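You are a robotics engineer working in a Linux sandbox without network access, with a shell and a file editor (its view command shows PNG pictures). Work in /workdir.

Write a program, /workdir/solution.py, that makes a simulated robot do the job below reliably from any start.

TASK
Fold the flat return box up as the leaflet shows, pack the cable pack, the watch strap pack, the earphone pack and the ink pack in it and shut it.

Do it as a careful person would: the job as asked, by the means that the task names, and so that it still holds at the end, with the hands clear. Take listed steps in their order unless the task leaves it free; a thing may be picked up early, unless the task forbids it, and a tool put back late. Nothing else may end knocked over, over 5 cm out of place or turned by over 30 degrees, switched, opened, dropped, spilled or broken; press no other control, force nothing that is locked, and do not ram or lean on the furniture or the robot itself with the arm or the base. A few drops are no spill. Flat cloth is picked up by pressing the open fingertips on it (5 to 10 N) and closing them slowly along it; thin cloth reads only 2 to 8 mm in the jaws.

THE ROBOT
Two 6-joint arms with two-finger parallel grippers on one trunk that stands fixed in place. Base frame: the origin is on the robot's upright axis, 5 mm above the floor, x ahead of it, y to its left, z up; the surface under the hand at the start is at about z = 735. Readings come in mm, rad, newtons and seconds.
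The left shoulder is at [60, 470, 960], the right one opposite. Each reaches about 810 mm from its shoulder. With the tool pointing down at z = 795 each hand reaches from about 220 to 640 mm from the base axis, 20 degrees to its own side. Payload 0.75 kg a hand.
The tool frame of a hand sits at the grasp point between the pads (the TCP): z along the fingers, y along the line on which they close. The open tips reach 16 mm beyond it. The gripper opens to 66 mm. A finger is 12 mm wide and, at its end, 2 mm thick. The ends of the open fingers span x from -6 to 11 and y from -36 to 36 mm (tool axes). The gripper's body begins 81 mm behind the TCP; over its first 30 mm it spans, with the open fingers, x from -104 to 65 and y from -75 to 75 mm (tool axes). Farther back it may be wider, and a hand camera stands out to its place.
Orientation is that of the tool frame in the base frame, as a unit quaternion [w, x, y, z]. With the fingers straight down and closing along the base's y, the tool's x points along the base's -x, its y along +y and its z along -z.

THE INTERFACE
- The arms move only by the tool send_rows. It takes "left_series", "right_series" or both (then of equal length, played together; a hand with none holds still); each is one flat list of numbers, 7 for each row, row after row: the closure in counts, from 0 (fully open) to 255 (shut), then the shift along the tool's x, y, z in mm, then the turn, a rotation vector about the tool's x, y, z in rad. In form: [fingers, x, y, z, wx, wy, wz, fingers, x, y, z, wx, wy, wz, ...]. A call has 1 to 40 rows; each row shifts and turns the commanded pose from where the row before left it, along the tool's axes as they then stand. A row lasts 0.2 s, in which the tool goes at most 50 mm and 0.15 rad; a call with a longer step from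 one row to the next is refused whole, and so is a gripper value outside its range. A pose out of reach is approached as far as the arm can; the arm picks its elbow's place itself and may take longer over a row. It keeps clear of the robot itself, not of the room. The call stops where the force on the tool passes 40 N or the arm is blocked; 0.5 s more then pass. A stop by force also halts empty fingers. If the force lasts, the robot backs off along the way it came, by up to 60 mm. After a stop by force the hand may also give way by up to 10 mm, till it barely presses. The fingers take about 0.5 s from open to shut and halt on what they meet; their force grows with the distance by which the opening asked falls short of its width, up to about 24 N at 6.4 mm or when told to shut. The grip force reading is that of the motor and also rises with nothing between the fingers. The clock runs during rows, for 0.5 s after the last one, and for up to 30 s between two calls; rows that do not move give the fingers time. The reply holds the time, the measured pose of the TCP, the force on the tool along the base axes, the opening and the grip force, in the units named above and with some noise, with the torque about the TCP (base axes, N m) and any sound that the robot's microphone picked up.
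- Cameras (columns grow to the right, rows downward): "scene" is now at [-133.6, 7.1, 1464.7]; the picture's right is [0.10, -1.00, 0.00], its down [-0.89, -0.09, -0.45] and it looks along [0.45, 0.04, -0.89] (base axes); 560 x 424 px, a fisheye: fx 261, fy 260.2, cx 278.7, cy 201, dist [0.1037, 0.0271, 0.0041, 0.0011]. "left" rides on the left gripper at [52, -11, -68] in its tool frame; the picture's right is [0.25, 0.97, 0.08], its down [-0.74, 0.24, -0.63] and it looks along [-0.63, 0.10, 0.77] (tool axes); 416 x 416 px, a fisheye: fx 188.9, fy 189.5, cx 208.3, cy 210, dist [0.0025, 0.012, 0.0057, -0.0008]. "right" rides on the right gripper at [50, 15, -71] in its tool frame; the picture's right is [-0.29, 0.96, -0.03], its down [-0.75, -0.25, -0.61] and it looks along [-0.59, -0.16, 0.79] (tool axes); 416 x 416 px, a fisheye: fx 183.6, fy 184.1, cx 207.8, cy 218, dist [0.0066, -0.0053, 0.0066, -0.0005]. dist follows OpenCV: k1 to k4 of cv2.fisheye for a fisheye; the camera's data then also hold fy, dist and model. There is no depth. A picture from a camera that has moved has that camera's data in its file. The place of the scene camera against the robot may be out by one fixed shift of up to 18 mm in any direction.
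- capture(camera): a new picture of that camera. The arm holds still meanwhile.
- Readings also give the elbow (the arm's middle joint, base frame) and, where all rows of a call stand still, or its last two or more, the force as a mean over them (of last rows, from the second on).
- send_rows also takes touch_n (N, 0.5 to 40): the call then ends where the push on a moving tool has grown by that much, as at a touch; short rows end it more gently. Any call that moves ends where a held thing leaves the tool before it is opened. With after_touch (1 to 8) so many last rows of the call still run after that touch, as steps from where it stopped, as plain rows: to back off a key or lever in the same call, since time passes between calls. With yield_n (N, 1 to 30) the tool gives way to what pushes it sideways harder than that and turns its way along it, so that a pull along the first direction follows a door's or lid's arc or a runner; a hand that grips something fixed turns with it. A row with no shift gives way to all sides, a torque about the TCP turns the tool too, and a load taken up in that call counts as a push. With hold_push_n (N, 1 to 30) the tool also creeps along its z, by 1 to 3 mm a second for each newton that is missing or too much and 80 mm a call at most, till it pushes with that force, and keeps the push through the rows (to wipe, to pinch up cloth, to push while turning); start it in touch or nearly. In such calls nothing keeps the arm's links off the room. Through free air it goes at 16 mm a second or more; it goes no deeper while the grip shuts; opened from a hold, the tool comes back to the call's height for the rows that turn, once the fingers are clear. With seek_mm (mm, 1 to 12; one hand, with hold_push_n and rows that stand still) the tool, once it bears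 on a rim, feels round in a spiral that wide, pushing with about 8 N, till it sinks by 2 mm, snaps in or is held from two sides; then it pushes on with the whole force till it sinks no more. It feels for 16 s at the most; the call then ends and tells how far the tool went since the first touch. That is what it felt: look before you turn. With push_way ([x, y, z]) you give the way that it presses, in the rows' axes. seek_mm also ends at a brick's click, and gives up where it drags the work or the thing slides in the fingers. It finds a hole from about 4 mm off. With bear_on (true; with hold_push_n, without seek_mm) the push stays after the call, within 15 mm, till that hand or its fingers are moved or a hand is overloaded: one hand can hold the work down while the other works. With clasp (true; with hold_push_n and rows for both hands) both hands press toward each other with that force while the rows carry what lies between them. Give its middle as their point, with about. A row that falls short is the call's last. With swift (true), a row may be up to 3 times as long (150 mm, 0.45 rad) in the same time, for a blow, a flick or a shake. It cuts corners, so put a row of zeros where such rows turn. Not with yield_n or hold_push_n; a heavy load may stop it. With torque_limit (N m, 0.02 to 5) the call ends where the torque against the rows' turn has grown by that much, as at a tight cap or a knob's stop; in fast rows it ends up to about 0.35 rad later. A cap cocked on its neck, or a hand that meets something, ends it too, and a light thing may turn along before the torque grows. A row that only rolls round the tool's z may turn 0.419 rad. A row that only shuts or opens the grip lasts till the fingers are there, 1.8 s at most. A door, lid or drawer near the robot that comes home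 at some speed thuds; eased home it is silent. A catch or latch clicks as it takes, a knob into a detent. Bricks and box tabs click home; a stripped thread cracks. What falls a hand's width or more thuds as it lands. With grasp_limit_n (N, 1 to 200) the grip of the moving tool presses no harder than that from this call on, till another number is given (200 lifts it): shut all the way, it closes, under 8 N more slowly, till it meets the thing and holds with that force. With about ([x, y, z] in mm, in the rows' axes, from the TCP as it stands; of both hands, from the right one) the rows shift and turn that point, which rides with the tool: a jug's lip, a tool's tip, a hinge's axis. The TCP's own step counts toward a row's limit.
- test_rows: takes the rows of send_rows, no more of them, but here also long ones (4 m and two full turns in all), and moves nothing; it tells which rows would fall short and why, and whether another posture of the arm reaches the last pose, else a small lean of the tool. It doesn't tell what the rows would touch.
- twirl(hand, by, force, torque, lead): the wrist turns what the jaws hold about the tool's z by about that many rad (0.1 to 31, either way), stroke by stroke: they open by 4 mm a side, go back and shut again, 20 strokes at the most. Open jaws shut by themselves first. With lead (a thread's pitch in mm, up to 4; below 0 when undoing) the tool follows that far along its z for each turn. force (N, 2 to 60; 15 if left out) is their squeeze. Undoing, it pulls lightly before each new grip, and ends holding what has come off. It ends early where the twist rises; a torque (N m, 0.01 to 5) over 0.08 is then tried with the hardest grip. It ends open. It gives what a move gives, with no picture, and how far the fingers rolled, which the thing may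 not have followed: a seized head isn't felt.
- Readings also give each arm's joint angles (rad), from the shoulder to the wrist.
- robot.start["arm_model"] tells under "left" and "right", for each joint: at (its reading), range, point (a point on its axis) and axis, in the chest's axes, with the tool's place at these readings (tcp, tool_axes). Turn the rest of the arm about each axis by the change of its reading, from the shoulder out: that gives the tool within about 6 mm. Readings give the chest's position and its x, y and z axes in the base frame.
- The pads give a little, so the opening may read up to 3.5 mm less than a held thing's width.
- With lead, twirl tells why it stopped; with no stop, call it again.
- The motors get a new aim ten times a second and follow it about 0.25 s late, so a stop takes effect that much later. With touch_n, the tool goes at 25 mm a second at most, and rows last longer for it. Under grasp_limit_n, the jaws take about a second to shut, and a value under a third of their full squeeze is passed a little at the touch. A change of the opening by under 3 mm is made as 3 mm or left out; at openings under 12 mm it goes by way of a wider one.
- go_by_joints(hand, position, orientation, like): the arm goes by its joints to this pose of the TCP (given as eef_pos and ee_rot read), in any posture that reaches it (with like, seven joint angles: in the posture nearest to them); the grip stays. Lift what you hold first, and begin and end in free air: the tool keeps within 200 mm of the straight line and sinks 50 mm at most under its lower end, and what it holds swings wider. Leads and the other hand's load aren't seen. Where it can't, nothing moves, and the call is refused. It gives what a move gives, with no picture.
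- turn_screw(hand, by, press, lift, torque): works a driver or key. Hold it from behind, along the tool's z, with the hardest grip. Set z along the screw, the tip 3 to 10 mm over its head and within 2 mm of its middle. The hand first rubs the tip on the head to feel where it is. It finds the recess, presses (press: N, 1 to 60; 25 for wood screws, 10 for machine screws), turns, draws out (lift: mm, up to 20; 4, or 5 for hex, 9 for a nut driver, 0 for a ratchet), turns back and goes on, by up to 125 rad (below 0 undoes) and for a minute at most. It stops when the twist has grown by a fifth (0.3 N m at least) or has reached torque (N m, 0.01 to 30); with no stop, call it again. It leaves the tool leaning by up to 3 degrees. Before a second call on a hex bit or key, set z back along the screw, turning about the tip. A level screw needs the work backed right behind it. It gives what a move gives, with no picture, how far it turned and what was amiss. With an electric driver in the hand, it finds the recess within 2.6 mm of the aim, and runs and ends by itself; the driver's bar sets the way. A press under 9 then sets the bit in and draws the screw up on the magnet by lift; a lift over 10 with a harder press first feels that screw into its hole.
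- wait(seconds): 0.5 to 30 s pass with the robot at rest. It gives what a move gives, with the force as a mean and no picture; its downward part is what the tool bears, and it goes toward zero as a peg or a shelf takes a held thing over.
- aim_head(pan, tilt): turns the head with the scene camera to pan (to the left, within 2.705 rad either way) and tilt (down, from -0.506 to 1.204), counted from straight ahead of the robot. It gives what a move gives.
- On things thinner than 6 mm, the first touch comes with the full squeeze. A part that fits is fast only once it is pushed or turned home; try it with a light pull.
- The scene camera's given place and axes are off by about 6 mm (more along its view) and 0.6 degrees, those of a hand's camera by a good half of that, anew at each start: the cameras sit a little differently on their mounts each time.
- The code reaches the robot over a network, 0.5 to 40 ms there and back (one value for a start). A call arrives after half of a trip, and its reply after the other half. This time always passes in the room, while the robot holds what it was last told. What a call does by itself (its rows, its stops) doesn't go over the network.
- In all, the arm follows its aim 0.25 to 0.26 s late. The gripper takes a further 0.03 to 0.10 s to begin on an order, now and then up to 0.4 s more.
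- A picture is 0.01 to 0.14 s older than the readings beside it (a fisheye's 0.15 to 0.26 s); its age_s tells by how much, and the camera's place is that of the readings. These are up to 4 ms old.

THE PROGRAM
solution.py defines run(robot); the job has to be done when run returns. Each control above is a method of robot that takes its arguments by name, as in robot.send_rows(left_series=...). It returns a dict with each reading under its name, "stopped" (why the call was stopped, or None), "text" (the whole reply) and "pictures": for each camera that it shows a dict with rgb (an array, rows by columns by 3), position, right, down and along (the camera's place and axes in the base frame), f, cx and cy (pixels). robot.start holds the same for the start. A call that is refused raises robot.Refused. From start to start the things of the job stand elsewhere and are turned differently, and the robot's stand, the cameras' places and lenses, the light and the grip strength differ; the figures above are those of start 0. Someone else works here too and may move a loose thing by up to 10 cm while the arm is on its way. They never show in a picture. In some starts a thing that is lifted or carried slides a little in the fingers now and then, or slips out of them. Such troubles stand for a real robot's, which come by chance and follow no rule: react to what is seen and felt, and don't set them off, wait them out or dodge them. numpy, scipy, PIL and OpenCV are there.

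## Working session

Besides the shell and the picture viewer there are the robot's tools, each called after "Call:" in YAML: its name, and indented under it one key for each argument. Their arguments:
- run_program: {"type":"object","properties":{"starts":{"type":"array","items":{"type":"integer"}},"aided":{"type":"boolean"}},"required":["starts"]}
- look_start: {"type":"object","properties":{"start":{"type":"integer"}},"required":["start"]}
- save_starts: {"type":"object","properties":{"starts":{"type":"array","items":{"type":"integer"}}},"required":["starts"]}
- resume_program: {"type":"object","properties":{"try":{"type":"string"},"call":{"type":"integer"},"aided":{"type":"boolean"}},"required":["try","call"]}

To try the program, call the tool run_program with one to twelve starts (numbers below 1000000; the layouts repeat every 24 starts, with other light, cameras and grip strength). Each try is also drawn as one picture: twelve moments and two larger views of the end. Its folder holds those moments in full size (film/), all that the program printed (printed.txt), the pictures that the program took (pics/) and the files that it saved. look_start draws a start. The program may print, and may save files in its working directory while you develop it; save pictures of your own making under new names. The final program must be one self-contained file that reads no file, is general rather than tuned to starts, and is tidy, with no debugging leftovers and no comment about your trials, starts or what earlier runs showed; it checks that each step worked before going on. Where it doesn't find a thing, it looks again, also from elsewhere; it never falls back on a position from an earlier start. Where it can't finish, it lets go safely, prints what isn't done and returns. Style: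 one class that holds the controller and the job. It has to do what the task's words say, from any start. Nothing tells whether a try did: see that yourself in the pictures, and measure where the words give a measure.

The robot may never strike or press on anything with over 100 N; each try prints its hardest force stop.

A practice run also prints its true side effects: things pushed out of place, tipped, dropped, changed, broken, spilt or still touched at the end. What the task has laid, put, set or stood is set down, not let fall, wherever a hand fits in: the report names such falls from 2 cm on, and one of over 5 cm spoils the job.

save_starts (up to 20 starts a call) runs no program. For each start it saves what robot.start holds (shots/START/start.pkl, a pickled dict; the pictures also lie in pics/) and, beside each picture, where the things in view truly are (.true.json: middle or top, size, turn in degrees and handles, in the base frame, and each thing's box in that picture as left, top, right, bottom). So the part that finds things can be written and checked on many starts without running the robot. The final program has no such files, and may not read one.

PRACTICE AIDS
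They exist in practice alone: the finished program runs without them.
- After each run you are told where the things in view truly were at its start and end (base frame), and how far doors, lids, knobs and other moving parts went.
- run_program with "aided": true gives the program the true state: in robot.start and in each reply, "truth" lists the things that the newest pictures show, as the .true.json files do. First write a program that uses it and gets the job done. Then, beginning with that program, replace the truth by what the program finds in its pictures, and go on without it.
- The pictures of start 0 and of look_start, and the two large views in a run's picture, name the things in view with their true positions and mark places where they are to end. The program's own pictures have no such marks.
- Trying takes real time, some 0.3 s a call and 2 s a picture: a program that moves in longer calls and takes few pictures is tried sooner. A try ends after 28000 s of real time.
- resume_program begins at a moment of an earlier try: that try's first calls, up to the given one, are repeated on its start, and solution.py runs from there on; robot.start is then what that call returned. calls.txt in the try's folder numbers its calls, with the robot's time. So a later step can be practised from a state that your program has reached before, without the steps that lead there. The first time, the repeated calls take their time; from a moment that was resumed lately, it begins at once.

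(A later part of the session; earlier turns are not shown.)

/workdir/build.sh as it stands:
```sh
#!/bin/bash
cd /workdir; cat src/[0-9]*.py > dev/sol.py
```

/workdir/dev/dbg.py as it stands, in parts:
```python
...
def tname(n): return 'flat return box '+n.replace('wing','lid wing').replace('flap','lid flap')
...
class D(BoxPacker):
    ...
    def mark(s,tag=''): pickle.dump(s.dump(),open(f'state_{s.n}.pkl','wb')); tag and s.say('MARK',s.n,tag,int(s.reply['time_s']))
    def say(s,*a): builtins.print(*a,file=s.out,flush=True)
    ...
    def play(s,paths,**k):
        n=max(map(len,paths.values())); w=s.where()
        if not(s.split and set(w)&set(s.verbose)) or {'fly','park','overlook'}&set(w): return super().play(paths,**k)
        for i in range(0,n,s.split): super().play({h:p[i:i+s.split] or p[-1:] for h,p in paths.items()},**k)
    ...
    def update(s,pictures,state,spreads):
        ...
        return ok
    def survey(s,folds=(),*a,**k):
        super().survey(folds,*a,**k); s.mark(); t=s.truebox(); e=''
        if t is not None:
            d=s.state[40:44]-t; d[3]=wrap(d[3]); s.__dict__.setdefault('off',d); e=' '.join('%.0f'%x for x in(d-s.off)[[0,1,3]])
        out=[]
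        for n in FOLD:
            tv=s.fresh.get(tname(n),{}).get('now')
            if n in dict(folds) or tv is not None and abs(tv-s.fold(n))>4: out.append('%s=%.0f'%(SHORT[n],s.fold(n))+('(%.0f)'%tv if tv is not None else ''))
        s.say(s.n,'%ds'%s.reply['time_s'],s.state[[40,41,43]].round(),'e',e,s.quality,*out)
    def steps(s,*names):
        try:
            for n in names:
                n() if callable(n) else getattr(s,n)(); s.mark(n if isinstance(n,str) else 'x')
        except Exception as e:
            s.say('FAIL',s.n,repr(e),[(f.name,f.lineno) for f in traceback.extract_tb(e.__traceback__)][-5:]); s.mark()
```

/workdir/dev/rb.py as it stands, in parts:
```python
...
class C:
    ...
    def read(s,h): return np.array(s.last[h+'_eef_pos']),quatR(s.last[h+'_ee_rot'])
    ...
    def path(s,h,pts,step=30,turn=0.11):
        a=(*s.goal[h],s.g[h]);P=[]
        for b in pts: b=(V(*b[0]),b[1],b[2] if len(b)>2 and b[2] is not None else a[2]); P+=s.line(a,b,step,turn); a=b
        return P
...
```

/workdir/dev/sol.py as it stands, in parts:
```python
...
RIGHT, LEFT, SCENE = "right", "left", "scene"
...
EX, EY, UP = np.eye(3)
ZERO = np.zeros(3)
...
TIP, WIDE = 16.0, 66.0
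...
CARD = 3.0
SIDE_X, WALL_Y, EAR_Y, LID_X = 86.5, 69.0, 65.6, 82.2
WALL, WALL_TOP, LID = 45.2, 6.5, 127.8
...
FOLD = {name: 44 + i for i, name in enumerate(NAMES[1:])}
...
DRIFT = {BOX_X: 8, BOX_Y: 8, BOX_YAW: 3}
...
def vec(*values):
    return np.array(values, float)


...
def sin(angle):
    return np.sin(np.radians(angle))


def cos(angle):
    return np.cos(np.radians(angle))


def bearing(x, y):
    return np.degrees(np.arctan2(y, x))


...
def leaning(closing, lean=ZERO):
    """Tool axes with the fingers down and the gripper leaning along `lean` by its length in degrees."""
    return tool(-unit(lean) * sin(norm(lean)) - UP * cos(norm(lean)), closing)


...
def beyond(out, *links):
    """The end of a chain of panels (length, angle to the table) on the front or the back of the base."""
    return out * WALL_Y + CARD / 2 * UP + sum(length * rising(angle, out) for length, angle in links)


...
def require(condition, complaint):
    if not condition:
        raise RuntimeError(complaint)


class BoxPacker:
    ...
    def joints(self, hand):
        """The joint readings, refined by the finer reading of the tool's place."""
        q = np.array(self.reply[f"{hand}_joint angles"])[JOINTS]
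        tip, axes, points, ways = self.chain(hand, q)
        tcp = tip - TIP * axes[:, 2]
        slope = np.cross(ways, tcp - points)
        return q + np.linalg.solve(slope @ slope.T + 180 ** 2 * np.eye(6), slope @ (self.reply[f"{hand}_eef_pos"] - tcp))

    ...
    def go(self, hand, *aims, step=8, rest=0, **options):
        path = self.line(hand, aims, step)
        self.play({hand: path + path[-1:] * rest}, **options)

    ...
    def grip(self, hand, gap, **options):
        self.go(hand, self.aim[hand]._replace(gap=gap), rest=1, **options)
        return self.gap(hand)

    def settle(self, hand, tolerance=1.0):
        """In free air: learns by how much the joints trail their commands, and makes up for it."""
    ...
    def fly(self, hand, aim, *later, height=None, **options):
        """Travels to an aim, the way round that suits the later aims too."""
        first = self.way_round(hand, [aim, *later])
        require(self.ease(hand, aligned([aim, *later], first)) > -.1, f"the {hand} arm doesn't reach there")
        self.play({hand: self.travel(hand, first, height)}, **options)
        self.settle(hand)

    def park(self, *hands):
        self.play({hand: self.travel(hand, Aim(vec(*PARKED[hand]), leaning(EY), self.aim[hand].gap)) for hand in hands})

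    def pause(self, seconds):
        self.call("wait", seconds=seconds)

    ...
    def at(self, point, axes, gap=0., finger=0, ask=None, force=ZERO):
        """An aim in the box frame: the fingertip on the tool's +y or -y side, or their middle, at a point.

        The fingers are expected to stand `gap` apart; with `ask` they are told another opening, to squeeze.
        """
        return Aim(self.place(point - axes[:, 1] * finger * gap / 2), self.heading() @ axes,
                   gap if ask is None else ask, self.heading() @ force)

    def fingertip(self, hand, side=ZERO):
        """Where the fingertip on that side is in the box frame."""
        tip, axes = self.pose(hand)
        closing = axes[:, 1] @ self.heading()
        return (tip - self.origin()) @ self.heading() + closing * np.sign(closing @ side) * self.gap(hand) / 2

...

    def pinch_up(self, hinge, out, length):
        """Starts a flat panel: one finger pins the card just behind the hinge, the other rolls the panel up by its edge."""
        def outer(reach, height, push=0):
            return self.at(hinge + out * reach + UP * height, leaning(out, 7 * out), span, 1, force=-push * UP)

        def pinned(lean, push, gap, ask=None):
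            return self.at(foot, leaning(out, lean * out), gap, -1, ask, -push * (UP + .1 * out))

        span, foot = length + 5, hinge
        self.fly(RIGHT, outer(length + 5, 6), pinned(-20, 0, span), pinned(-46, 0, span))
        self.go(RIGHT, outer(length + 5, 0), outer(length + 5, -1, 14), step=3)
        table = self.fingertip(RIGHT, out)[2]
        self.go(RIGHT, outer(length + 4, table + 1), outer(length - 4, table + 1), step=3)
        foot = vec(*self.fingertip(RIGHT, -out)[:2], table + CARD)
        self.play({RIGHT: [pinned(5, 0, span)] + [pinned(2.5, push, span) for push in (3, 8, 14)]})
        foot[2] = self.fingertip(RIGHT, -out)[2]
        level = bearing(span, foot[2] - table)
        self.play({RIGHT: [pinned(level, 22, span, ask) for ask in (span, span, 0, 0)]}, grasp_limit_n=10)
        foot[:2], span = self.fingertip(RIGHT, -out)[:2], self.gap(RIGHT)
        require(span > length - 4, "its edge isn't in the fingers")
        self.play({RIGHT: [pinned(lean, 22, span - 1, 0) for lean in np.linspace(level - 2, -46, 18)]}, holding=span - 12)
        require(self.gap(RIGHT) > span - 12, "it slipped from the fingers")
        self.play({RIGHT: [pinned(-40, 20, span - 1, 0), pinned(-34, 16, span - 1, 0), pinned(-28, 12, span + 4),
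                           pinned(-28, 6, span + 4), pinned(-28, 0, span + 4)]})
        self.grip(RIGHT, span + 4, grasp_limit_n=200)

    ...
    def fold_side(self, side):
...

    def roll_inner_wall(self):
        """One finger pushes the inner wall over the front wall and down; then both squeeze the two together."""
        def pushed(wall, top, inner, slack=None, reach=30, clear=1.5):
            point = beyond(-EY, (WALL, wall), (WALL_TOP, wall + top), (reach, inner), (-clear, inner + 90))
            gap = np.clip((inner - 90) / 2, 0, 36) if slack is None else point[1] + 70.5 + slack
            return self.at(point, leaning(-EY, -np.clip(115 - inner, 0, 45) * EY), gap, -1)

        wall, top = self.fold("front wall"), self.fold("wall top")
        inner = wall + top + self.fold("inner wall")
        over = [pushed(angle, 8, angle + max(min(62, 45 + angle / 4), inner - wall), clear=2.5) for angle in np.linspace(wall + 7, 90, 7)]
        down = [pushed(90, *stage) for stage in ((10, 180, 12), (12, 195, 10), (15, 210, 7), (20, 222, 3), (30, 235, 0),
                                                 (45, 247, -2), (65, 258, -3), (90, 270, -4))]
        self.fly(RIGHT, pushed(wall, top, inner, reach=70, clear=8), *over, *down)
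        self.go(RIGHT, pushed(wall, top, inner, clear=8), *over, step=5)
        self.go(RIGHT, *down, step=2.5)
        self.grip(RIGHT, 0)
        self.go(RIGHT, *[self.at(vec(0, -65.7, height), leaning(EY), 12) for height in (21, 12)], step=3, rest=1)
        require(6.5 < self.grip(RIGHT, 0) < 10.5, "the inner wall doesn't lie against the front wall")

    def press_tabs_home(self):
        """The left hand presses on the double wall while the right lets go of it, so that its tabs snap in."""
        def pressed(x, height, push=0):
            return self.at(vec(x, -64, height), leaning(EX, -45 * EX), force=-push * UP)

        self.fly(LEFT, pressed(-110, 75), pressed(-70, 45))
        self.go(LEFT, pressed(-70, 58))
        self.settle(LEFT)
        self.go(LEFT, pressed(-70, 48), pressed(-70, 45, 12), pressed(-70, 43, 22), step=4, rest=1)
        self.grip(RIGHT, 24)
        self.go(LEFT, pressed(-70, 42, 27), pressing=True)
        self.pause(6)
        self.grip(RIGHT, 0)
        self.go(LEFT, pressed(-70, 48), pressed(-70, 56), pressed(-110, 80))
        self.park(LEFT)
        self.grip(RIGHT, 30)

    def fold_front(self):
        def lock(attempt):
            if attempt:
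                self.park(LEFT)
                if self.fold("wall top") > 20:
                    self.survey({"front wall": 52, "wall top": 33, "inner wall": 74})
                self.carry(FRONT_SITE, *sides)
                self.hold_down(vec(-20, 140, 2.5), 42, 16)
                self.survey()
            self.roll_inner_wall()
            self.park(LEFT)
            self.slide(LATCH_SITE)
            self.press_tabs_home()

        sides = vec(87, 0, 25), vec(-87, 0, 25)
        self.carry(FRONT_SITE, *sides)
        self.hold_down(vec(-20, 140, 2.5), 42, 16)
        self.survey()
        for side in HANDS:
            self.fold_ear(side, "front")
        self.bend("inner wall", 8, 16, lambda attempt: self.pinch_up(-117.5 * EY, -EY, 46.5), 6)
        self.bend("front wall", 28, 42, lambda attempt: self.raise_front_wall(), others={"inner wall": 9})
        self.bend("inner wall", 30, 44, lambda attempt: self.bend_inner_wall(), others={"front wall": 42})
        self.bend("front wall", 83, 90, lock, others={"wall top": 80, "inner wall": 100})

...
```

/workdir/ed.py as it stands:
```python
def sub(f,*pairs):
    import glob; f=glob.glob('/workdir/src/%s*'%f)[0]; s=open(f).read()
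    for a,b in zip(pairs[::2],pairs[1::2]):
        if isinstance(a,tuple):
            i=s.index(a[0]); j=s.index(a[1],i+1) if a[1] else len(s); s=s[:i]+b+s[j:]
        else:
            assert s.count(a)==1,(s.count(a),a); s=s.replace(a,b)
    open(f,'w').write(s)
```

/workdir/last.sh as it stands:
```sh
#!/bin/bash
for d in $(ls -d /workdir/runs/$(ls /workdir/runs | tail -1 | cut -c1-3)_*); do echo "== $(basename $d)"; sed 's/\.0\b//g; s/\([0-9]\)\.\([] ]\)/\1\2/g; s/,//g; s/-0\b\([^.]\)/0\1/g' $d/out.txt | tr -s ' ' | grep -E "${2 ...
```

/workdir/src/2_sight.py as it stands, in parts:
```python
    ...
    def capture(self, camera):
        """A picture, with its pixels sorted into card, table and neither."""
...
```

Call:
run_program:
  starts: [10,20]
  aided: true

```text
start 10: the program ran to its end; ended at 600 s after 278 calls; force stops 3, the hardest at 54 N; side effects: goods tray was pushed out of place; flat box lid is still touched; picture: runs/094_start10/film.png
truly, at the start (base frame, mm): flat return box middle [336.0, -281.0, 734.0], turned -57.0 degrees; cable pack middle [353.0, 91.0, 745.0], turned 114.0 degrees; flat return box inside top [337.0, -280.0, 736.0], turned -57.0 degrees; watch strap pack middle [392.0, 7.0, 746.0], turned 148.0 degrees; earphone pack middle [290.0, 37.0, 746.0], turned -76.0 degrees; ink pack middle [322.0, -28.0, 746.0], turned -178.0 degrees; flat return box right side middle [395.0, -373.0, 734.0], turned to 0.0 degrees (shut 90.0, open 0.0); flat return box right front ear middle [315.0, -424.0, 734.0], turned to -0.0 degrees (shut 90.0, open 0.0); goods tray middle [339.0, 31.0, 739.0], turned -66.0 degrees; flat return box right back ear middle [471.0, -323.0, 734.0], turned to 0.0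 degrees (shut 90.0, open 0.0); flat return box front wall middle [258.0, -331.0, 734.0], turned to -0.0 degrees (shut 90.0, open 0.0); flat return box wall top middle [237.0, -345.0, 734.0], turned to -0.0 degrees (shut 90.0, open 0.0); flat return box back wall middle [413.0, -231.0, 734.0], turned to -0.0 degrees (shut 90.0, open 0.0); flat return box inner wall middle [215.0, -359.0, 734.0], turned to 0.0 degrees (shut 90.0, open 0.0); flat return box right lid wing middle [541.0, -266.0, 734.0], turned to 0.0 degrees (shut 90.0, open 0.0); flat return box left side middle [277.0, -189.0, 734.0], turned to 0.0 degrees (shut 90.0, open 0.0)
truly, at the end (base frame, mm): flat return box middle [370.0, -299.0, 735.0], turned 8.0 degrees; cable pack middle [341.0, 215.0, 745.0], turned 112.0 degrees; flat return box inside top [370.0, -297.0, 736.0], turned 8.0 degrees; watch strap pack middle [377.0, 130.0, 746.0], turned 146.0 degrees; earphone pack middle [276.0, 163.0, 746.0], turned -78.0 degrees; ink pack middle [306.0, 98.0, 746.0], turned 179.0 degrees; flat return box lid middle [344.0, -122.0, 734.0], turned to 1.0 degrees (shut 90.0, open 0.0); flat return box back wall middle [357.0, -208.0, 735.0], turned to -1.4 degrees (shut 90.0, open 0.0); flat return box left lid wing middle [246.0, -134.0, 734.0], turned to 0.4 degrees (shut 90.0, open 0.0); flat return box left back ear middle [268.0, -221.0, 757.0], turned to -1.0 degrees (shut 90.0, open 0.0); flat return box inner wall middle [382.0, -383.0, 783.0], turned to 70.4 degrees (shut 90.0, open 0.0); flat return box left front ear middle [320.0, -374.0, 760.0], turned to 87.2 degrees (shut 90.0, open 0.0); flat return box lid flap middle [332.0, -41.0, 734.0], turned to 0.2 degrees (shut 90.0, open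 0.0); flat return box left side middle [282.0, -311.0, 757.0], turned to 84.0 degrees (shut 90.0, open 0.0); flat return box right lid wing middle [442.0, -105.0, 734.0], turned to 0.1 degrees (shut 90.0, open 0.0); flat return box right back ear middle [446.0, -196.0, 757.0], turned to -4.5 degrees (shut 90.0, open 0.0)
truly, parts that move: flat return box right side turns from 90 (shut) to 0 (open) degrees: 0 at the start, 0 to 143.2 on the way, 85.5 at the end; flat return box right front ear turns from 90 (shut) to 0 (open) degrees: -0 at the start, -15.2 to 153.7 on the way, 87.4 at the end; flat return box right back ear turns from 90 (shut) to 0 (open) degrees: 0 at the start, -15.9 to 0 on the way, -4.5 at the end; flat return box front wall turns from 90 (shut) to 0 (open) degrees: -0 at the start, -0.1 to 90.7 on the way, 42.7 at the end; flat return box wall top turns from 90 (shut) to 0 (open) degrees: -0 at the start, -2.1 to 59.8 on the way, 33.7 at the end; flat return box back wall turns from 90 (shut) to 0 (open) degrees: -0 at the start, -2.2 to 2.7 on the way, -1.4 at the end; flat return box inner wall turns from 90 (shut) to 0 (open) degrees: 0 at the start, -0.1 to 127.2 on the way, 70.4 at the end; flat return box right lid wing turns from 90 (shut) to 0 (open) degrees: 0 at the start, 0 to 0.1 on the way, 0.1 at the end

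start 20: the program ran to its end; ended at 328 s after 159 calls; force stops 0; side effects: goods tray was pushed out of place; picture: runs/094_start20/film.png
truly, at the start (base frame, mm): flat return box middle [358.0, -400.0, 732.0], turned -163.0 degrees; cable pack middle [387.0, 53.0, 743.0], turned -94.0 degrees; flat return box inside top [359.0, -402.0, 734.0], turned -163.0 degrees; watch strap pack middle [454.0, 55.0, 743.0], turned 179.0 degrees; earphone pack middle [350.0, -51.0, 744.0], turned 62.0 degrees; ink pack middle [420.0, -100.0, 743.0], turned 18.0 degrees; flat return box front wall middle [332.0, -312.0, 732.0], turned to -0.0 degrees (shut 90.0, open 0.0); flat return box right side middle [254.0, -432.0, 732.0], turned to 0.0 degrees (shut 90.0, open 0.0); flat return box wall top middle [324.0, -288.0, 732.0], turned to -0.0 degrees (shut 90.0, open 0.0); flat return box back wall middle [385.0, -488.0, 732.0], turned to -0.0 degrees (shut 90.0, open 0.0); flat return box left side middle [463.0, -369.0, 732.0], turned to 0.0 degrees (shut 90.0, open 0.0); flat return box right front ear middle [227.0, -342.0, 732.0], turned to -0.0 degrees (shut 90.0, open 0.0); flat return box inner wall middle [317.0, -263.0, 732.0], turned to 0.0 degrees (shut 90.0, open 0.0); flat return box left front ear middle [435.0, -278.0, 732.0], turned to -0.0 degrees (shut 90.0, open 0.0); flat return box right back ear middle [281.0, -519.0, 732.0], turned to 0.0 degrees (shut 90.0, open 0.0); flat return box left back ear middle [489.0, -456.0, 732.0], turned to 0.0 degrees (shut 90.0, open 0.0)
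truly, at the end (base frame, mm): flat return box middle [331.0, -387.0, 732.0], turned -89.0 degrees; cable pack middle [344.0, 239.0, 743.0], turned -94.0 degrees; flat return box inside top [333.0, -387.0, 734.0], turned -89.0 degrees; watch strap pack middle [411.0, 238.0, 743.0], turned 179.0 degrees; earphone pack middle [306.0, 136.0, 744.0], turned 61.0 degrees; ink pack middle [376.0, 85.0, 743.0], turned 18.0 degrees; flat return box front wall middle [239.0, -389.0, 732.0], turned to 0.0 degrees (shut 90.0, open 0.0); flat return box left side middle [329.0, -278.0, 732.0], turned to -0.0 degrees (shut 90.0, open 0.0); flat return box wall top middle [214.0, -390.0, 732.0], turned to -0.0 degrees (shut 90.0, open 0.0); flat return box left front ear middle [235.0, -280.0, 732.0], turned to 0.5 degrees (shut 90.0, open 0.0); flat return box right side middle [333.0, -475.0, 755.0], turned to 86.4 degrees (shut 90.0, open 0.0); flat return box inner wall middle [188.0, -390.0, 732.0], turned to -0.0 degrees (shut 90.0, open 0.0); flat return box right front ear middle [240.0, -483.0, 754.0], turned to -12.7 degrees (shut 90.0, open 0.0); flat return box back wall middle [423.0, -385.0, 732.0], turned to -0.0 degrees (shut 90.0, open 0.0); flat return box left back ear middle [420.0, -276.0, 732.0], turned to 0.5 degrees (shut 90.0, open 0.0); flat return box right back ear middle [424.0, -478.0, 754.0], turned to -12.7 degrees (shut 90.0, open 0.0)
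truly, parts that move: flat return box front wall turns from 90 (shut) to 0 (open) degrees: -0 at the start, -0 to 0.1 on the way, 0 at the end; flat return box right side turns from 90 (shut) to 0 (open) degrees: 0 at the start, 0 to 146.4 on the way, 86.4 at the end; flat return box wall top turns from 90 (shut) to 0 (open) degrees: -0 at the start, -0 to -0 on the way, -0 at the end; flat return box back wall turns from 90 (shut) to 0 (open) degrees: -0 at the start, -0 to -0 on the way, -0 at the end; flat return box left side turns from 90 (shut) to 0 (open) degrees: 0 at the start, -0.1 to 0.1 on the way, -0 at the end; flat return box right front ear turns from 90 (shut) to 0 (open) degrees: -0 at the start, -27.9 to -0 on the way, -12.7 at the end; flat return box inner wall turns from 90 (shut) to 0 (open) degrees: 0 at the start, 0 to 0 on the way, -0 at the end; flat return box left front ear turns from 90 (shut) to 0 (open) degrees: -0 at the start, -0 to 0.5 on the way, 0.5 at the end
```

```bash
cd /workdir; ./last.sh 80
```

```text
== 094_start10
55 91s [ 331 -282 -57] e 0 0 0 163/0
MARK 55 prepare 91
66 116s [ 329 -276 -59] e 1 0 0 156/0 rs=19(19)
 >> 68 crimp stopped in row 18 (right hand): LEFT
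72 130s [ 320 -262 -60] e -1 1 0 156/3 rs=35(37)
79 146s [ 322 -261 -60] e 1 1 0 145/0 rs=67(67)
87 173s [ 320 -259 -60] e 0 1 0 145/2 rs=86(85) rfe=-3(-4) rbe=-4(-5)
95 186s [ 333 -300 -90] e 0 0 0 161/1
left side: it slipped from the fingers
107 213s [ 336 -330 -88] e 1 0 0 153/1 ls=4(4)
118 238s [ 336 -335 -87] e 0 0 0 168/2 ls=21(23)
125 252s [ 335 -340 -87] e 1 1 0 145/2 ls=40(40)
132 267s [ 336 -343 -87] e 1 0 0 163/1 ls=67(67)
139 293s [ 333 -350 -86] e 0 0 0 150/1 ls=84(84) lfe=-1(-1) lbe=-10(-1)
MARK 139 fold_sides 293
147 308s [ 366 -309 10] e 0 1 0 195/1
154 324s [ 365 -307 10] e -1 2 0 155/0
166 352s [ 365 -308 10] e -1 1 0 152/0 rfe=87
178 380s [ 365 -308 10] e -1 1 0 151/0 lfe=84(89)
190 407s [ 365 -308 10] e -1 1 0 144/0 iw=15
 191 raise_front_wall r [ -2 -160 15.6] e [-2 0 -2] g 31.8 0 F [-2 1 1] fw0 wt1 iw19
 193 raise_front_wall r [ -0.8 -104.2 27.8] e [-1 2 -2] g 6.2 2 F [-1 2 2] fw3 wt1 iw20
 194 raise_front_wall r [ -1 -103.1 27.5] e [-1 3 -2] g 2.6 33 F [-1 3 2] fw18 wt0 iw14
 195 raise_front_wall r [ -0.2 -96.2 29.3] e [0 0 1] g 2.2 32 F [-2 1 1] fw43 wt-2 iw10
 196 raise_front_wall r [ -0.6 -96.3 29.5] e [-1 0 1] g 28.2 0 F [-2 2 0] fw37 wt-1 iw14
 197 raise_front_wall r [ -2.1 -149.2 77.4] e [-2 -2 -2] g 28.2 0 F [ 1 1 -2] fw37 wt-1 iw14
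199 429s [ 366 -310 10] e 0 -1 0 154/0 fw=40 iw=14(14)
 200 swing r [ -1.4 -144.2 77.6] e [-1 -2 -2] g 36 0 F [1 1 3] fw37 wt-1 iw14
 202 swing r [ 0.2 -119.3 48.7] e [ 0 0 0] g 36 0 F [ 1 -2 2] fw37 wt-1 iw14
 203 swing r [ 0.1 -119.3 48.4] e [ 0 0 -1] g 1.8 33 F [ 1 -2 2] fw39 wt0 iw15
 204 swing r [ 1.4 -94.1 50.5] e [1 3 2] g 1.9 32 F [-7 1 2] fw40 wt12 iw76
 206 swing r [ 2.2 -109.4 54.5] e [2 1 2] g 1.8 33 F [-3 0 1] fw38 wt2 iw43
 207 swing r [ 2.3 -109.2 54.5] e [2 1 2] g 27.8 0 F [-2 0 1] fw37 wt1 iw40
 208 swing r [ 1.7 -116.8 114.2] e [ 2 0 2] g 27.8 0 F [ 0 0 -2] fw37 wt1 iw40
210 450s [ 367 -310 10] e 0 -2 0 182/0 fw=38 iw=42(40)
 211 roll_inner_wall r [ -2 -128.7 100.8] e [-2 1 0] g 0 26 F [ 1 -1 2] fw37 wt1 iw39
 214 roll_inner_wall r [ 5.9 -62.8 72.4] e [ 6 -4 3] g 30.6 0 F [-2 -2 3] fw83 wt6 iw57
 215 roll_inner_wall r [ 6.3 -61.1 28.6] e [ 6 3 12] g 14.7 25 F [-12 0 32] fw90 wt30 iw127
 216 roll_inner_wall r [ 6.8 -64 24.2] e [ 7 0 7] g 8.6 28 F [-6 -3 23] fw91 wt53 iw124
 217 roll_inner_wall r [ 5.3 -62.3 14 ] e [5 3 2] g 13 4 F [-1 1 6] fw90 wt50 iw122
 218 roll_inner_wall r [ 5.1 -64.3 13.1] e [5 1 1] g 8 32 F [-1 0 4] fw91 wt58 iw122
 221 press_tabs_home l [-113.7 -66.9 73.3] e [-4 -3 -2] g 0 23 F [0 0 1] fw91 wt59 iw120
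 224 press_tabs_home l [-72.1 -61.4 54.9] e [-2 3 -3] g 0 23 F [-4 -2 1] fw91 wt59 iw120
 227 press_tabs_home l [-72.4 -67.6 41.9] e [-2 -4 -1] g 0 23 F [ 3 2 27] fw90 wt60 iw120
 228 press_tabs_home r [ -1.8 -60.1 11.7] e [-2 6 1] g 24.2 2 F [-1 2 3] fw90 wt54 iw112
 229 press_tabs_home l [-72.6 -68.3 42 ] e [-3 -4 0] g 0 22 F [ 5 1 33] fw89 wt54 iw112
 >> 231 press_tabs_home stopped in row 1 (left hand): the force on the tool passed its limit at 54 N (the readings are from after the stop)
 231 press_tabs_home r [ -1.2 -60.1 11.3] e [-1 6 0] g 8 34 F [ 1 -1 4] fw91 wt58 iw121
front wall: a hand ran into something
235 506s [ 358 -198 -104] e -1 0 0 197/14 fw=56(52) wt=17(34) iw=49(70)
244 529s [ 364 -301 8] e 0 -1 0 207/14 wt=17(34) iw=49(70)
251 545s [ 364 -301 8] e 0 -1 0 166/14 iw=48(70)
 252 roll_inner_wall r [ -1.8 -73.9 106.1] e [-2 -1 -2] g 16.2 0 F [ 1 0 2] fw52 wt34 iw70
 255 roll_inner_wall r [ 0.8 -56.2 68.3] e [1 2 1] g 33.3 0 F [-1 -1 2] fw52 wt34 iw70
 >> 256 roll_inner_wall stopped in row 18 (right hand): the force on the tool passed its limit at 48 N (the readings are from after the stop)
 256 roll_inner_wall r [ -0.6 -64.3 45 ] e [-1 -1 28] g 25.9 0 F [-1 -2 7] fw49 wt48 iw76
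front wall: a hand ran into something
260 562s [ 364 -300 8] e -1 1 0 194/0 fw=43 wt=32 iw=71(70)
263 569s [ 365 -299 8] e 0 1 0 191/0 fw=43(43) wt=38(34) iw=66(70)
270 583s [ 365 -300 8] e 0 0 0 154/0
 271 roll_inner_wall r [ -0.6 -64 83.8] e [-1 0 -1] g 28 0 F [1 1 2] fw43 wt34 iw70
 273 roll_inner_wall r [ 1.5 -57.2 50.2] e [ 1 -1 1] g 35 1 F [-3 -1 2] fw55 wt36 iw76
 >> 274 roll_inner_wall stopped in row 15 (right hand): the force on the tool passed its limit at 49 N (the readings are from after the stop)
 274 roll_inner_wall r [ 3 -66.8 44.9] e [ 3 -3 28] g 25.9 0 F [-1 -1 8] fw49 wt49 iw75
front wall: a hand ran into something
278 599s [ 364 -299 8] e -1 1 0 185/0 fw=42 wt=35 iw=68(70)
FAIL 278 RuntimeError("the front wall doesn't stay folded") [('steps' 68) ('fold_front' 1105) ('bend' 859) ('require' 222)]
== 094_start20
52 88s [ 356 -400 -163] e 0 0 0 202/0
MARK 52 prepare 88
58 103s [ 426 -279 -164] e -1 -1 0 170/0
69 130s [ 438 -275 -164] e 1 1 0 209/0 rs=21(22)
 >> 73 crimp stopped in row 17 (right hand): LEFT
77 146s [ 439 -274 -165] e 0 1 0 204/0 rs=42(44)
84 162s [ 443 -273 -165] e 0 1 0 206/2 rs=68(68)
90 188s [ 445 -272 -165] e 0 0 0 234/0 rs=88(87) rfe=-13(-13) rbe=-13(-13)
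98 207s [ 332 -300 -90] e 0 1 0 165/4
left side: its edge isn't in the fingers
109 227s [ 331 -314 -90] e -1 1 0 163/1 ls=3(0)
left side: its edge isn't in the fingers
120 248s [ 330 -329 -90] e 0 0 0 148/1 ls=5(0)
left side: its edge isn't in the fingers
130 268s [ 328 -341 -90] e -2 1 0 160/0 ls=4(0)
left side: its edge isn't in the fingers
139 287s [ 329 -355 -90] e 0 2 0 156/0 ls=0(0)
left side: its edge isn't in the fingers
150 308s [ 329 -370 -89] e -1 0 0 158/0 ls=2(0)
left side: its edge isn't in the fingers
159 328s [ 329 -385 -89] e -1 1 0 159/0 ls=1(0)
FAIL 159 RuntimeError("the left side doesn't stay folded") [('steps' 68) ('fold_sides' 1008) ('fold_side' 982) ('bend' 859) ('require' 222)]
```

```bash
cd /workdir; cat > solution.py <<'E'
import sys; sys.path.insert(0,'/workdir/dev')
from dbg import *
class Y(D):
    def tr(s,names): return super().tr(names)+' %s'%s.fresh.get(tname('left side'),{}).get('pivot')+' q%s'%((s.joints(RIGHT)-s.wanted[RIGHT])*1000).round()
def run(robot):
    c=Y(robot,('094_start20',98)); c.verbose=['pinch_up']; c.watch=['left side']; c.side=-EX; c.split=3; c.say(c.lead[RIGHT]*1000, c.state[:17]*([1000]*6+[1]*3+[1000]*2+[1]*3+[1000]*3))
    c.steps(lambda:c.pinch_up(-EX*SIDE_X,-EX,45))
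E
```

```text
(no output)
```

Call:
resume_program:
  try: "094_start20"
  call: 98
  aided: true

```text
start 20: the program ran to its end; ended at 222 s after 10 calls; force stops 0; side effects: goods tray was pushed out of place; flat box left side is still touched; picture: runs/095_start20/film.png
truly, at the start (base frame, mm): flat return box middle [358.0, -400.0, 732.0], turned -163.0 degrees; cable pack middle [387.0, 53.0, 743.0], turned -94.0 degrees; flat return box inside top [359.0, -402.0, 734.0], turned -163.0 degrees; watch strap pack middle [454.0, 55.0, 743.0], turned 179.0 degrees; earphone pack middle [350.0, -51.0, 744.0], turned 62.0 degrees; ink pack middle [420.0, -100.0, 743.0], turned 18.0 degrees; flat return box front wall middle [332.0, -312.0, 732.0], turned to -0.0 degrees (shut 90.0, open 0.0); flat return box right side middle [254.0, -432.0, 732.0], turned to 0.0 degrees (shut 90.0, open 0.0); flat return box wall top middle [324.0, -288.0, 732.0], turned to -0.0 degrees (shut 90.0, open 0.0); flat return box back wall middle [385.0, -488.0, 732.0], turned to -0.0 degrees (shut 90.0, open 0.0); flat return box left side middle [463.0, -369.0, 732.0], turned to 0.0 degrees (shut 90.0, open 0.0); flat return box right front ear middle [227.0, -342.0, 732.0], turned to -0.0 degrees (shut 90.0, open 0.0); flat return box inner wall middle [317.0, -263.0, 732.0], turned to 0.0 degrees (shut 90.0, open 0.0); flat return box left front ear middle [435.0, -278.0, 732.0], turned to -0.0 degrees (shut 90.0, open 0.0); flat return box right back ear middle [281.0, -519.0, 732.0], turned to 0.0 degrees (shut 90.0, open 0.0); flat return box left back ear middle [489.0, -456.0, 732.0], turned to 0.0 degrees (shut 90.0, open 0.0)
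truly, at the end (base frame, mm): flat return box middle [333.0, -320.0, 732.0], turned -89.0 degrees; cable pack middle [344.0, 239.0, 743.0], turned -94.0 degrees; flat return box inside top [335.0, -320.0, 734.0], turned -89.0 degrees; watch strap pack middle [411.0, 238.0, 743.0], turned 179.0 degrees; earphone pack middle [306.0, 136.0, 744.0], turned 61.0 degrees; ink pack middle [376.0, 85.0, 743.0], turned 18.0 degrees; flat return box left side middle [331.0, -211.0, 732.0], turned to -0.1 degrees (shut 90.0, open 0.0); flat return box left back ear middle [422.0, -209.0, 732.0], turned to 0.5 degrees (shut 90.0, open 0.0); flat return box left front ear middle [236.0, -213.0, 732.0], turned to 0.6 degrees (shut 90.0, open 0.0); flat return box back wall middle [425.0, -318.0, 732.0], turned to 0.0 degrees (shut 90.0, open 0.0); flat return box front wall middle [241.0, -322.0, 732.0], turned to 0.0 degrees (shut 90.0, open 0.0); flat return box wall top middle [215.0, -322.0, 732.0], turned to -0.0 degrees (shut 90.0, open 0.0); flat return box left lid wing middle [512.0, -217.0, 732.0], turned to 0.0 degrees (shut 90.0, open 0.0); flat return box inner wall middle [190.0, -323.0, 732.0], turned to -0.0 degrees (shut 90.0, open 0.0); flat return box right side middle [335.0, -407.0, 755.0], turned to 86.9 degrees (shut 90.0, open 0.0); flat return box lid middle [511.0, -316.0, 732.0], turned to -0.0 degrees (shut 90.0, open 0.0)
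truly, parts that move: flat return box front wall turns from 90 (shut) to 0 (open) degrees: -0 at the start, -0 to 0.1 on the way, 0 at the end; flat return box right side turns from 90 (shut) to 0 (open) degrees: 0 at the start, 0 to 146.4 on the way, 86.9 at the end; flat return box wall top turns from 90 (shut) to 0 (open) degrees: -0 at the start, -0 to -0 on the way, -0 at the end; flat return box back wall turns from 90 (shut) to 0 (open) degrees: -0 at the start, -0 to -0 on the way, 0 at the end; flat return box left side turns from 90 (shut) to 0 (open) degrees: 0 at the start, -0.1 to 0.1 on the way, -0.1 at the end; flat return box right front ear turns from 90 (shut) to 0 (open) degrees: -0 at the start, -27.9 to -0 on the way, -12.7 at the end; flat return box inner wall turns from 90 (shut) to 0 (open) degrees: 0 at the start, 0 to 0 on the way, -0 at the end; flat return box left front ear turns from 90 (shut) to 0 (open) degrees: -0 at the start, -0 to 0.6 on the way, 0.6 at the end
```

```bash
cd /workdir; ./last.sh 60
```

```text
== 095_start20
[[ 1.9 3.3 -3.6 -2.2 9.9 2.8]
 [ -0.1 5.2 -11.7 -1.4 10.2 4.5]] [-16.3 5.1 -1 51.9 27.7 -19.7 3.3 -1.6 -0.7 4.9 -1.1 -1.7 1.3 -3.1 -0.9 -2.3 -0.3]
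 99 pinch_up r [-134.3 0.1 6 ] e [2 0 0] g 49.6 0 F [0 1 1] ls0 [333 -215 732] q[ 4 0 1 -17 7 15]
 101 pinch_up r [-135.5 -1.5 0.7] e [ 1 -1 1] g 49.6 0 F [ 1 -3 5] ls0 [333 -215 732] q[ 1 -3 2 3 5 -3]
 102 pinch_up r [-135.7 -1.5 0.4] e [ 0 -1 1] g 49 0 F [ 2 -1 21] ls0 [333 -215 732] q[ -1 -5 4 9 3 -11]
 103 pinch_up r [-133.8 0.7 3.4] e [-1 1 2] g 49.6 0 F [-3 2 -2] ls0 [333 -215 732] q[ 1 -4 -2 -2 2 -2]
 104 pinch_up r [-129.3 0.3 3.6] e [-2 0 2] g 50 0 F [-3 3 -2] ls0 [333 -216 732] q[ 2 -5 0 0 -2 -2]
 105 pinch_up r [-130.1 0.5 3.3] e [-1 0 2] g 49.6 0 F [0 1 13] ls0 [333 -216 732] q[ -2 -5 1 10 1 -20]
 106 pinch_up r [-130 0.5 3.2] e [-1 0 2] g 49.6 0 F [-1 2 20] ls0 [333 -216 732] q[ -3 -5 1 9 1 -20]
 107 pinch_up r [-112.3 -2.1 3 ] e [-8 -3 0] g 0 12 F [-7 2 19] ls0 [331 -233 732] q[ 14 3 -10 13 -2 0]
 108 pinch_up r [-112.3 -2.1 3 ] e [-8 -3 0] g 0 12 F [-7 2 20] ls0 [331 -233 732] q[ 14 3 -10 13 -2 0]
FAIL 108 RuntimeError("its edge isn't in the fingers") [('steps' 68) ('<lambda>' 7) ('pinch_up' 926) ('require' 222)]
```

```bash
cd /workdir; python - <<'E'
from ed import sub
sub(3,("    def pinch_up","        self.play({RIGHT: [pinned(level, 22"),'''    def pinch_up(self, hinge, out, length):
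        """Starts a flat panel: one finger pins the card just behind the hinge, the other rolls the panel up by its edge."""
        def pinned(lean, push, gap, ask=None, shift=ZERO):
            return self.at(foot + shift, leaning(out, lean * out), gap, -1, ask, -push * (UP + .1 * out))

        span, foot = length + 3.5, hinge - 3.5 * out + CARD * UP
        self.fly(RIGHT, pinned(1.5, 0, span + 13, shift=4 * UP - 6 * out), pinned(-20, 0, span), pinned(-46, 0, span))
        self.play({RIGHT: [pinned(1.5, push, span + 13, shift=-6 * out) for push in (0, 6, 12)]
                   + [pinned(1.5, 12, span + wider, shift=-(3 + wider / 4) * out) for wider in (8, 4, 0, 0)]})
        foot = self.fingertip(RIGHT, -out)
        self.go(RIGHT, pinned(7, 9, span), rest=1)
        level = np.clip(bearing(span, foot[2] - self.fingertip(RIGHT, out)[2]), 1.5, 6)
''',
("    def roll_inner_wall","    def fold_front"),'''    def roll_inner_wall(self):
        """One finger backs the front wall while the other rolls the inner wall over the ears and down against it."""
        def straddled(wall, top, inner, clear=1.5, squeeze=0):
            point = beyond(-EY, (WALL, wall), (WALL_TOP, wall + top), (30, wall + top + inner), (-clear, wall + top + inner + 90))
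            rise = max(0, point[2] - 20)
            run = max(point[1] + WALL_Y + (1.5 + 18.5 * cos(wall)) / sin(wall), .84 * rise)
            gap = np.hypot(run, rise)
            return self.at(point, leaning(-EY, -bearing(run, rise) * EY), min(gap, WIDE), -1, gap - squeeze)

        start = vec(*map(self.fold, ("front wall", "wall top", "inner wall")))
        upright = vec(90, *np.maximum(start[1:], (8, 54)))
        over = [straddled(*folds) for folds in np.linspace(start, upright, 8)]
        down = [straddled(*folds, squeeze=2) for folds in np.linspace(upright, (90, 58, 122), 12)]
        near = straddled(*start, clear=10)
        self.fly(RIGHT, near._replace(tip=near.tip - 25 * near.axes[:, 2]), *over, *down)
        self.go(RIGHT, near, *over, step=6)
        self.go(RIGHT, *down, step=3)
        require(self.grip(RIGHT, 0) > 6.5, "the walls aren't in the fingers")
        self.go(RIGHT, *[self.at(vec(0, -65.7, height), leaning(EY), 12) for height in (21, 12)], step=3, rest=1)
        require(6.5 < self.grip(RIGHT, 0) < 10.5, "the inner wall doesn't lie against the front wall")
        self.state[[FOLD["front wall"], FOLD["wall top"], FOLD["inner wall"]]] = 90, 60, 120

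    def press_tabs_home(self):
        """The left hand presses on the double wall while the right lets go of it, so that its tabs snap in."""
        def pressed(x, height, push=0):
            return self.at(vec(x, -63, height), leaning(EX, -45 * EX), force=-push * UP)

        self.fly(LEFT, pressed(-110, 110), pressed(-66, 45))
        self.glance(LEFT, SCENE)
        self.go(LEFT, pressed(-66, 60), step=15)
        self.settle(LEFT)
        self.go(LEFT, pressed(-66, 51), pressed(-66, 48, 12), pressed(-66, 46, 22), step=4, rest=1)
        self.grip(RIGHT, 15)
        self.go(LEFT, pressed(-66, 45, 27), pressing=True)
        self.pause(6)
        self.go(LEFT, pressed(-66, 50), pressed(-66, 58), pressed(-110, 80))
        self.park(LEFT)
        self.grip(RIGHT, 30)

''')
sub(2,"    def survey(",'''    def glance(self, *cameras):
        """Finds the box's place anew without moving a hand."""
        for slot, spread in DRIFT.items():
            self.doubt[slot, slot] += spread ** 2
        return self.update([self.capture(camera) for camera in cameras], [self.state], DRIFT)

    def survey(''')
s=open('dev/dbg.py').read()
s=s.replace("        super().survey(folds,*a,**k); s.mark(); t=","        super().survey(folds,*a,**k); s.report(folds)\n    def glance(s,*a): r=super().glance(*a); s.say('glance',end='') if 0 else 0; s.report(()); return r\n    def report(s,folds):\n        s.mark(); t=")
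open('dev/dbg.py','w').write(s)
E
./build.sh; cat > solution.py <<'E'
import sys; sys.path.insert(0,'/workdir/dev')
from dbg import *
def run(robot):
    c=D(robot,('094_start20',98)); c.verbose=['pinch_up']; c.watch=['left side']; c.side=-EX
    def v(): c.verbose=['roll_inner_wall','press_tabs_home']; c.watch=['front wall','wall top','inner wall']; c.side=EY; c.split=6
    def w(): c.verbose=[]
    c.steps(lambda:c.fold_side('left'),v,'fold_front',w,'fold_back')
E
```

```text
(no output)
```

Call:
resume_program:
  try: "094_start20"
  call: 98
  aided: true

```text
start 20: the program ran to its end; ended at 676 s after 221 calls; force stops 3, the hardest at 47 N; side effects: goods tray was pushed out of place; picture: runs/096_start20/film.png
truly, at the start (base frame, mm): flat return box middle [358.0, -400.0, 732.0], turned -163.0 degrees; cable pack middle [387.0, 53.0, 743.0], turned -94.0 degrees; flat return box inside top [359.0, -402.0, 734.0], turned -163.0 degrees; watch strap pack middle [454.0, 55.0, 743.0], turned 179.0 degrees; earphone pack middle [350.0, -51.0, 744.0], turned 62.0 degrees; ink pack middle [420.0, -100.0, 743.0], turned 18.0 degrees; flat return box front wall middle [332.0, -312.0, 732.0], turned to -0.0 degrees (shut 90.0, open 0.0); flat return box right side middle [254.0, -432.0, 732.0], turned to 0.0 degrees (shut 90.0, open 0.0); flat return box wall top middle [324.0, -288.0, 732.0], turned to -0.0 degrees (shut 90.0, open 0.0); flat return box back wall middle [385.0, -488.0, 732.0], turned to -0.0 degrees (shut 90.0, open 0.0); flat return box left side middle [463.0, -369.0, 732.0], turned to 0.0 degrees (shut 90.0, open 0.0); flat return box right front ear middle [227.0, -342.0, 732.0], turned to -0.0 degrees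 (shut 90.0, open 0.0); flat return box inner wall middle [317.0, -263.0, 732.0], turned to 0.0 degrees (shut 90.0, open 0.0); flat return box left front ear middle [435.0, -278.0, 732.0], turned to -0.0 degrees (shut 90.0, open 0.0); flat return box right back ear middle [281.0, -519.0, 732.0], turned to 0.0 degrees (shut 90.0, open 0.0); flat return box left back ear middle [489.0, -456.0, 732.0], turned to 0.0 degrees (shut 90.0, open 0.0)
truly, at the end (base frame, mm): flat return box middle [319.0, -95.0, 732.0], turned -93.0 degrees; cable pack middle [348.0, 247.0, 743.0], turned -88.0 degrees; flat return box inside top [321.0, -95.0, 734.0], turned -93.0 degrees; watch strap pack middle [415.0, 254.0, 743.0], turned -174.0 degrees; earphone pack middle [323.0, 140.0, 744.0], turned 68.0 degrees; ink pack middle [398.0, 99.0, 743.0], turned 25.0 degrees; flat return box inner wall middle [245.0, -90.0, 781.0], turned to 70.8 degrees (shut 90.0, open 0.0); flat return box left side middle [325.0, -6.0, 755.0], turned to 84.9 degrees (shut 90.0, open 0.0); flat return box wall top middle [223.0, -89.0, 771.0], turned to 40.8 degrees (shut 90.0, open 0.0); flat return box front wall middle [237.0, -90.0, 750.0], turned to 52.5 degrees (shut 90.0, open 0.0); flat return box right front ear middle [249.0, -150.0, 756.0], turned to 88.0 degrees (shut 90.0, open 0.0); flat return box left back ear middle [416.0, -12.0, 755.0], turned to -0.8 degrees (shut 90.0, open 0.0); flat return box right side middle [314.0, -182.0, 755.0], turned to 87.1 degrees (shut 90.0, open 0.0); flat return box back wall middle [411.0, -100.0, 732.0], turned to 0.0 degrees (shut 90.0, open 0.0); flat return box right back ear middle [404.0, -193.0, 754.0], turned to -12.7 degrees (shut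 90.0, open 0.0); goods tray middle [366.0, 174.0, 737.0], turned -8.0 degrees
truly, parts that move: flat return box front wall turns from 90 (shut) to 0 (open) degrees: -0 at the start, -0.1 to 90.9 on the way, 52.5 at the end; flat return box right side turns from 90 (shut) to 0 (open) degrees: 0 at the start, 0 to 90.2 on the way, 87.1 at the end; flat return box wall top turns from 90 (shut) to 0 (open) degrees: -0 at the start, -0 to 73.4 on the way, 40.8 at the end; flat return box back wall turns from 90 (shut) to 0 (open) degrees: -0 at the start, -0.7 to 2.7 on the way, 0 at the end; flat return box left side turns from 90 (shut) to 0 (open) degrees: 0 at the start, 0 to 142.2 on the way, 84.9 at the end; flat return box right front ear turns from 90 (shut) to 0 (open) degrees: -0 at the start, -12.7 to 153.2 on the way, 88 at the end; flat return box inner wall turns from 90 (shut) to 0 (open) degrees: 0 at the start, -0.1 to 125.5 on the way, 70.8 at the end; flat return box left front ear turns from 90 (shut) to 0 (open) degrees: -0 at the start, -13.1 to 152.6 on the way, 87.8 at the end
```

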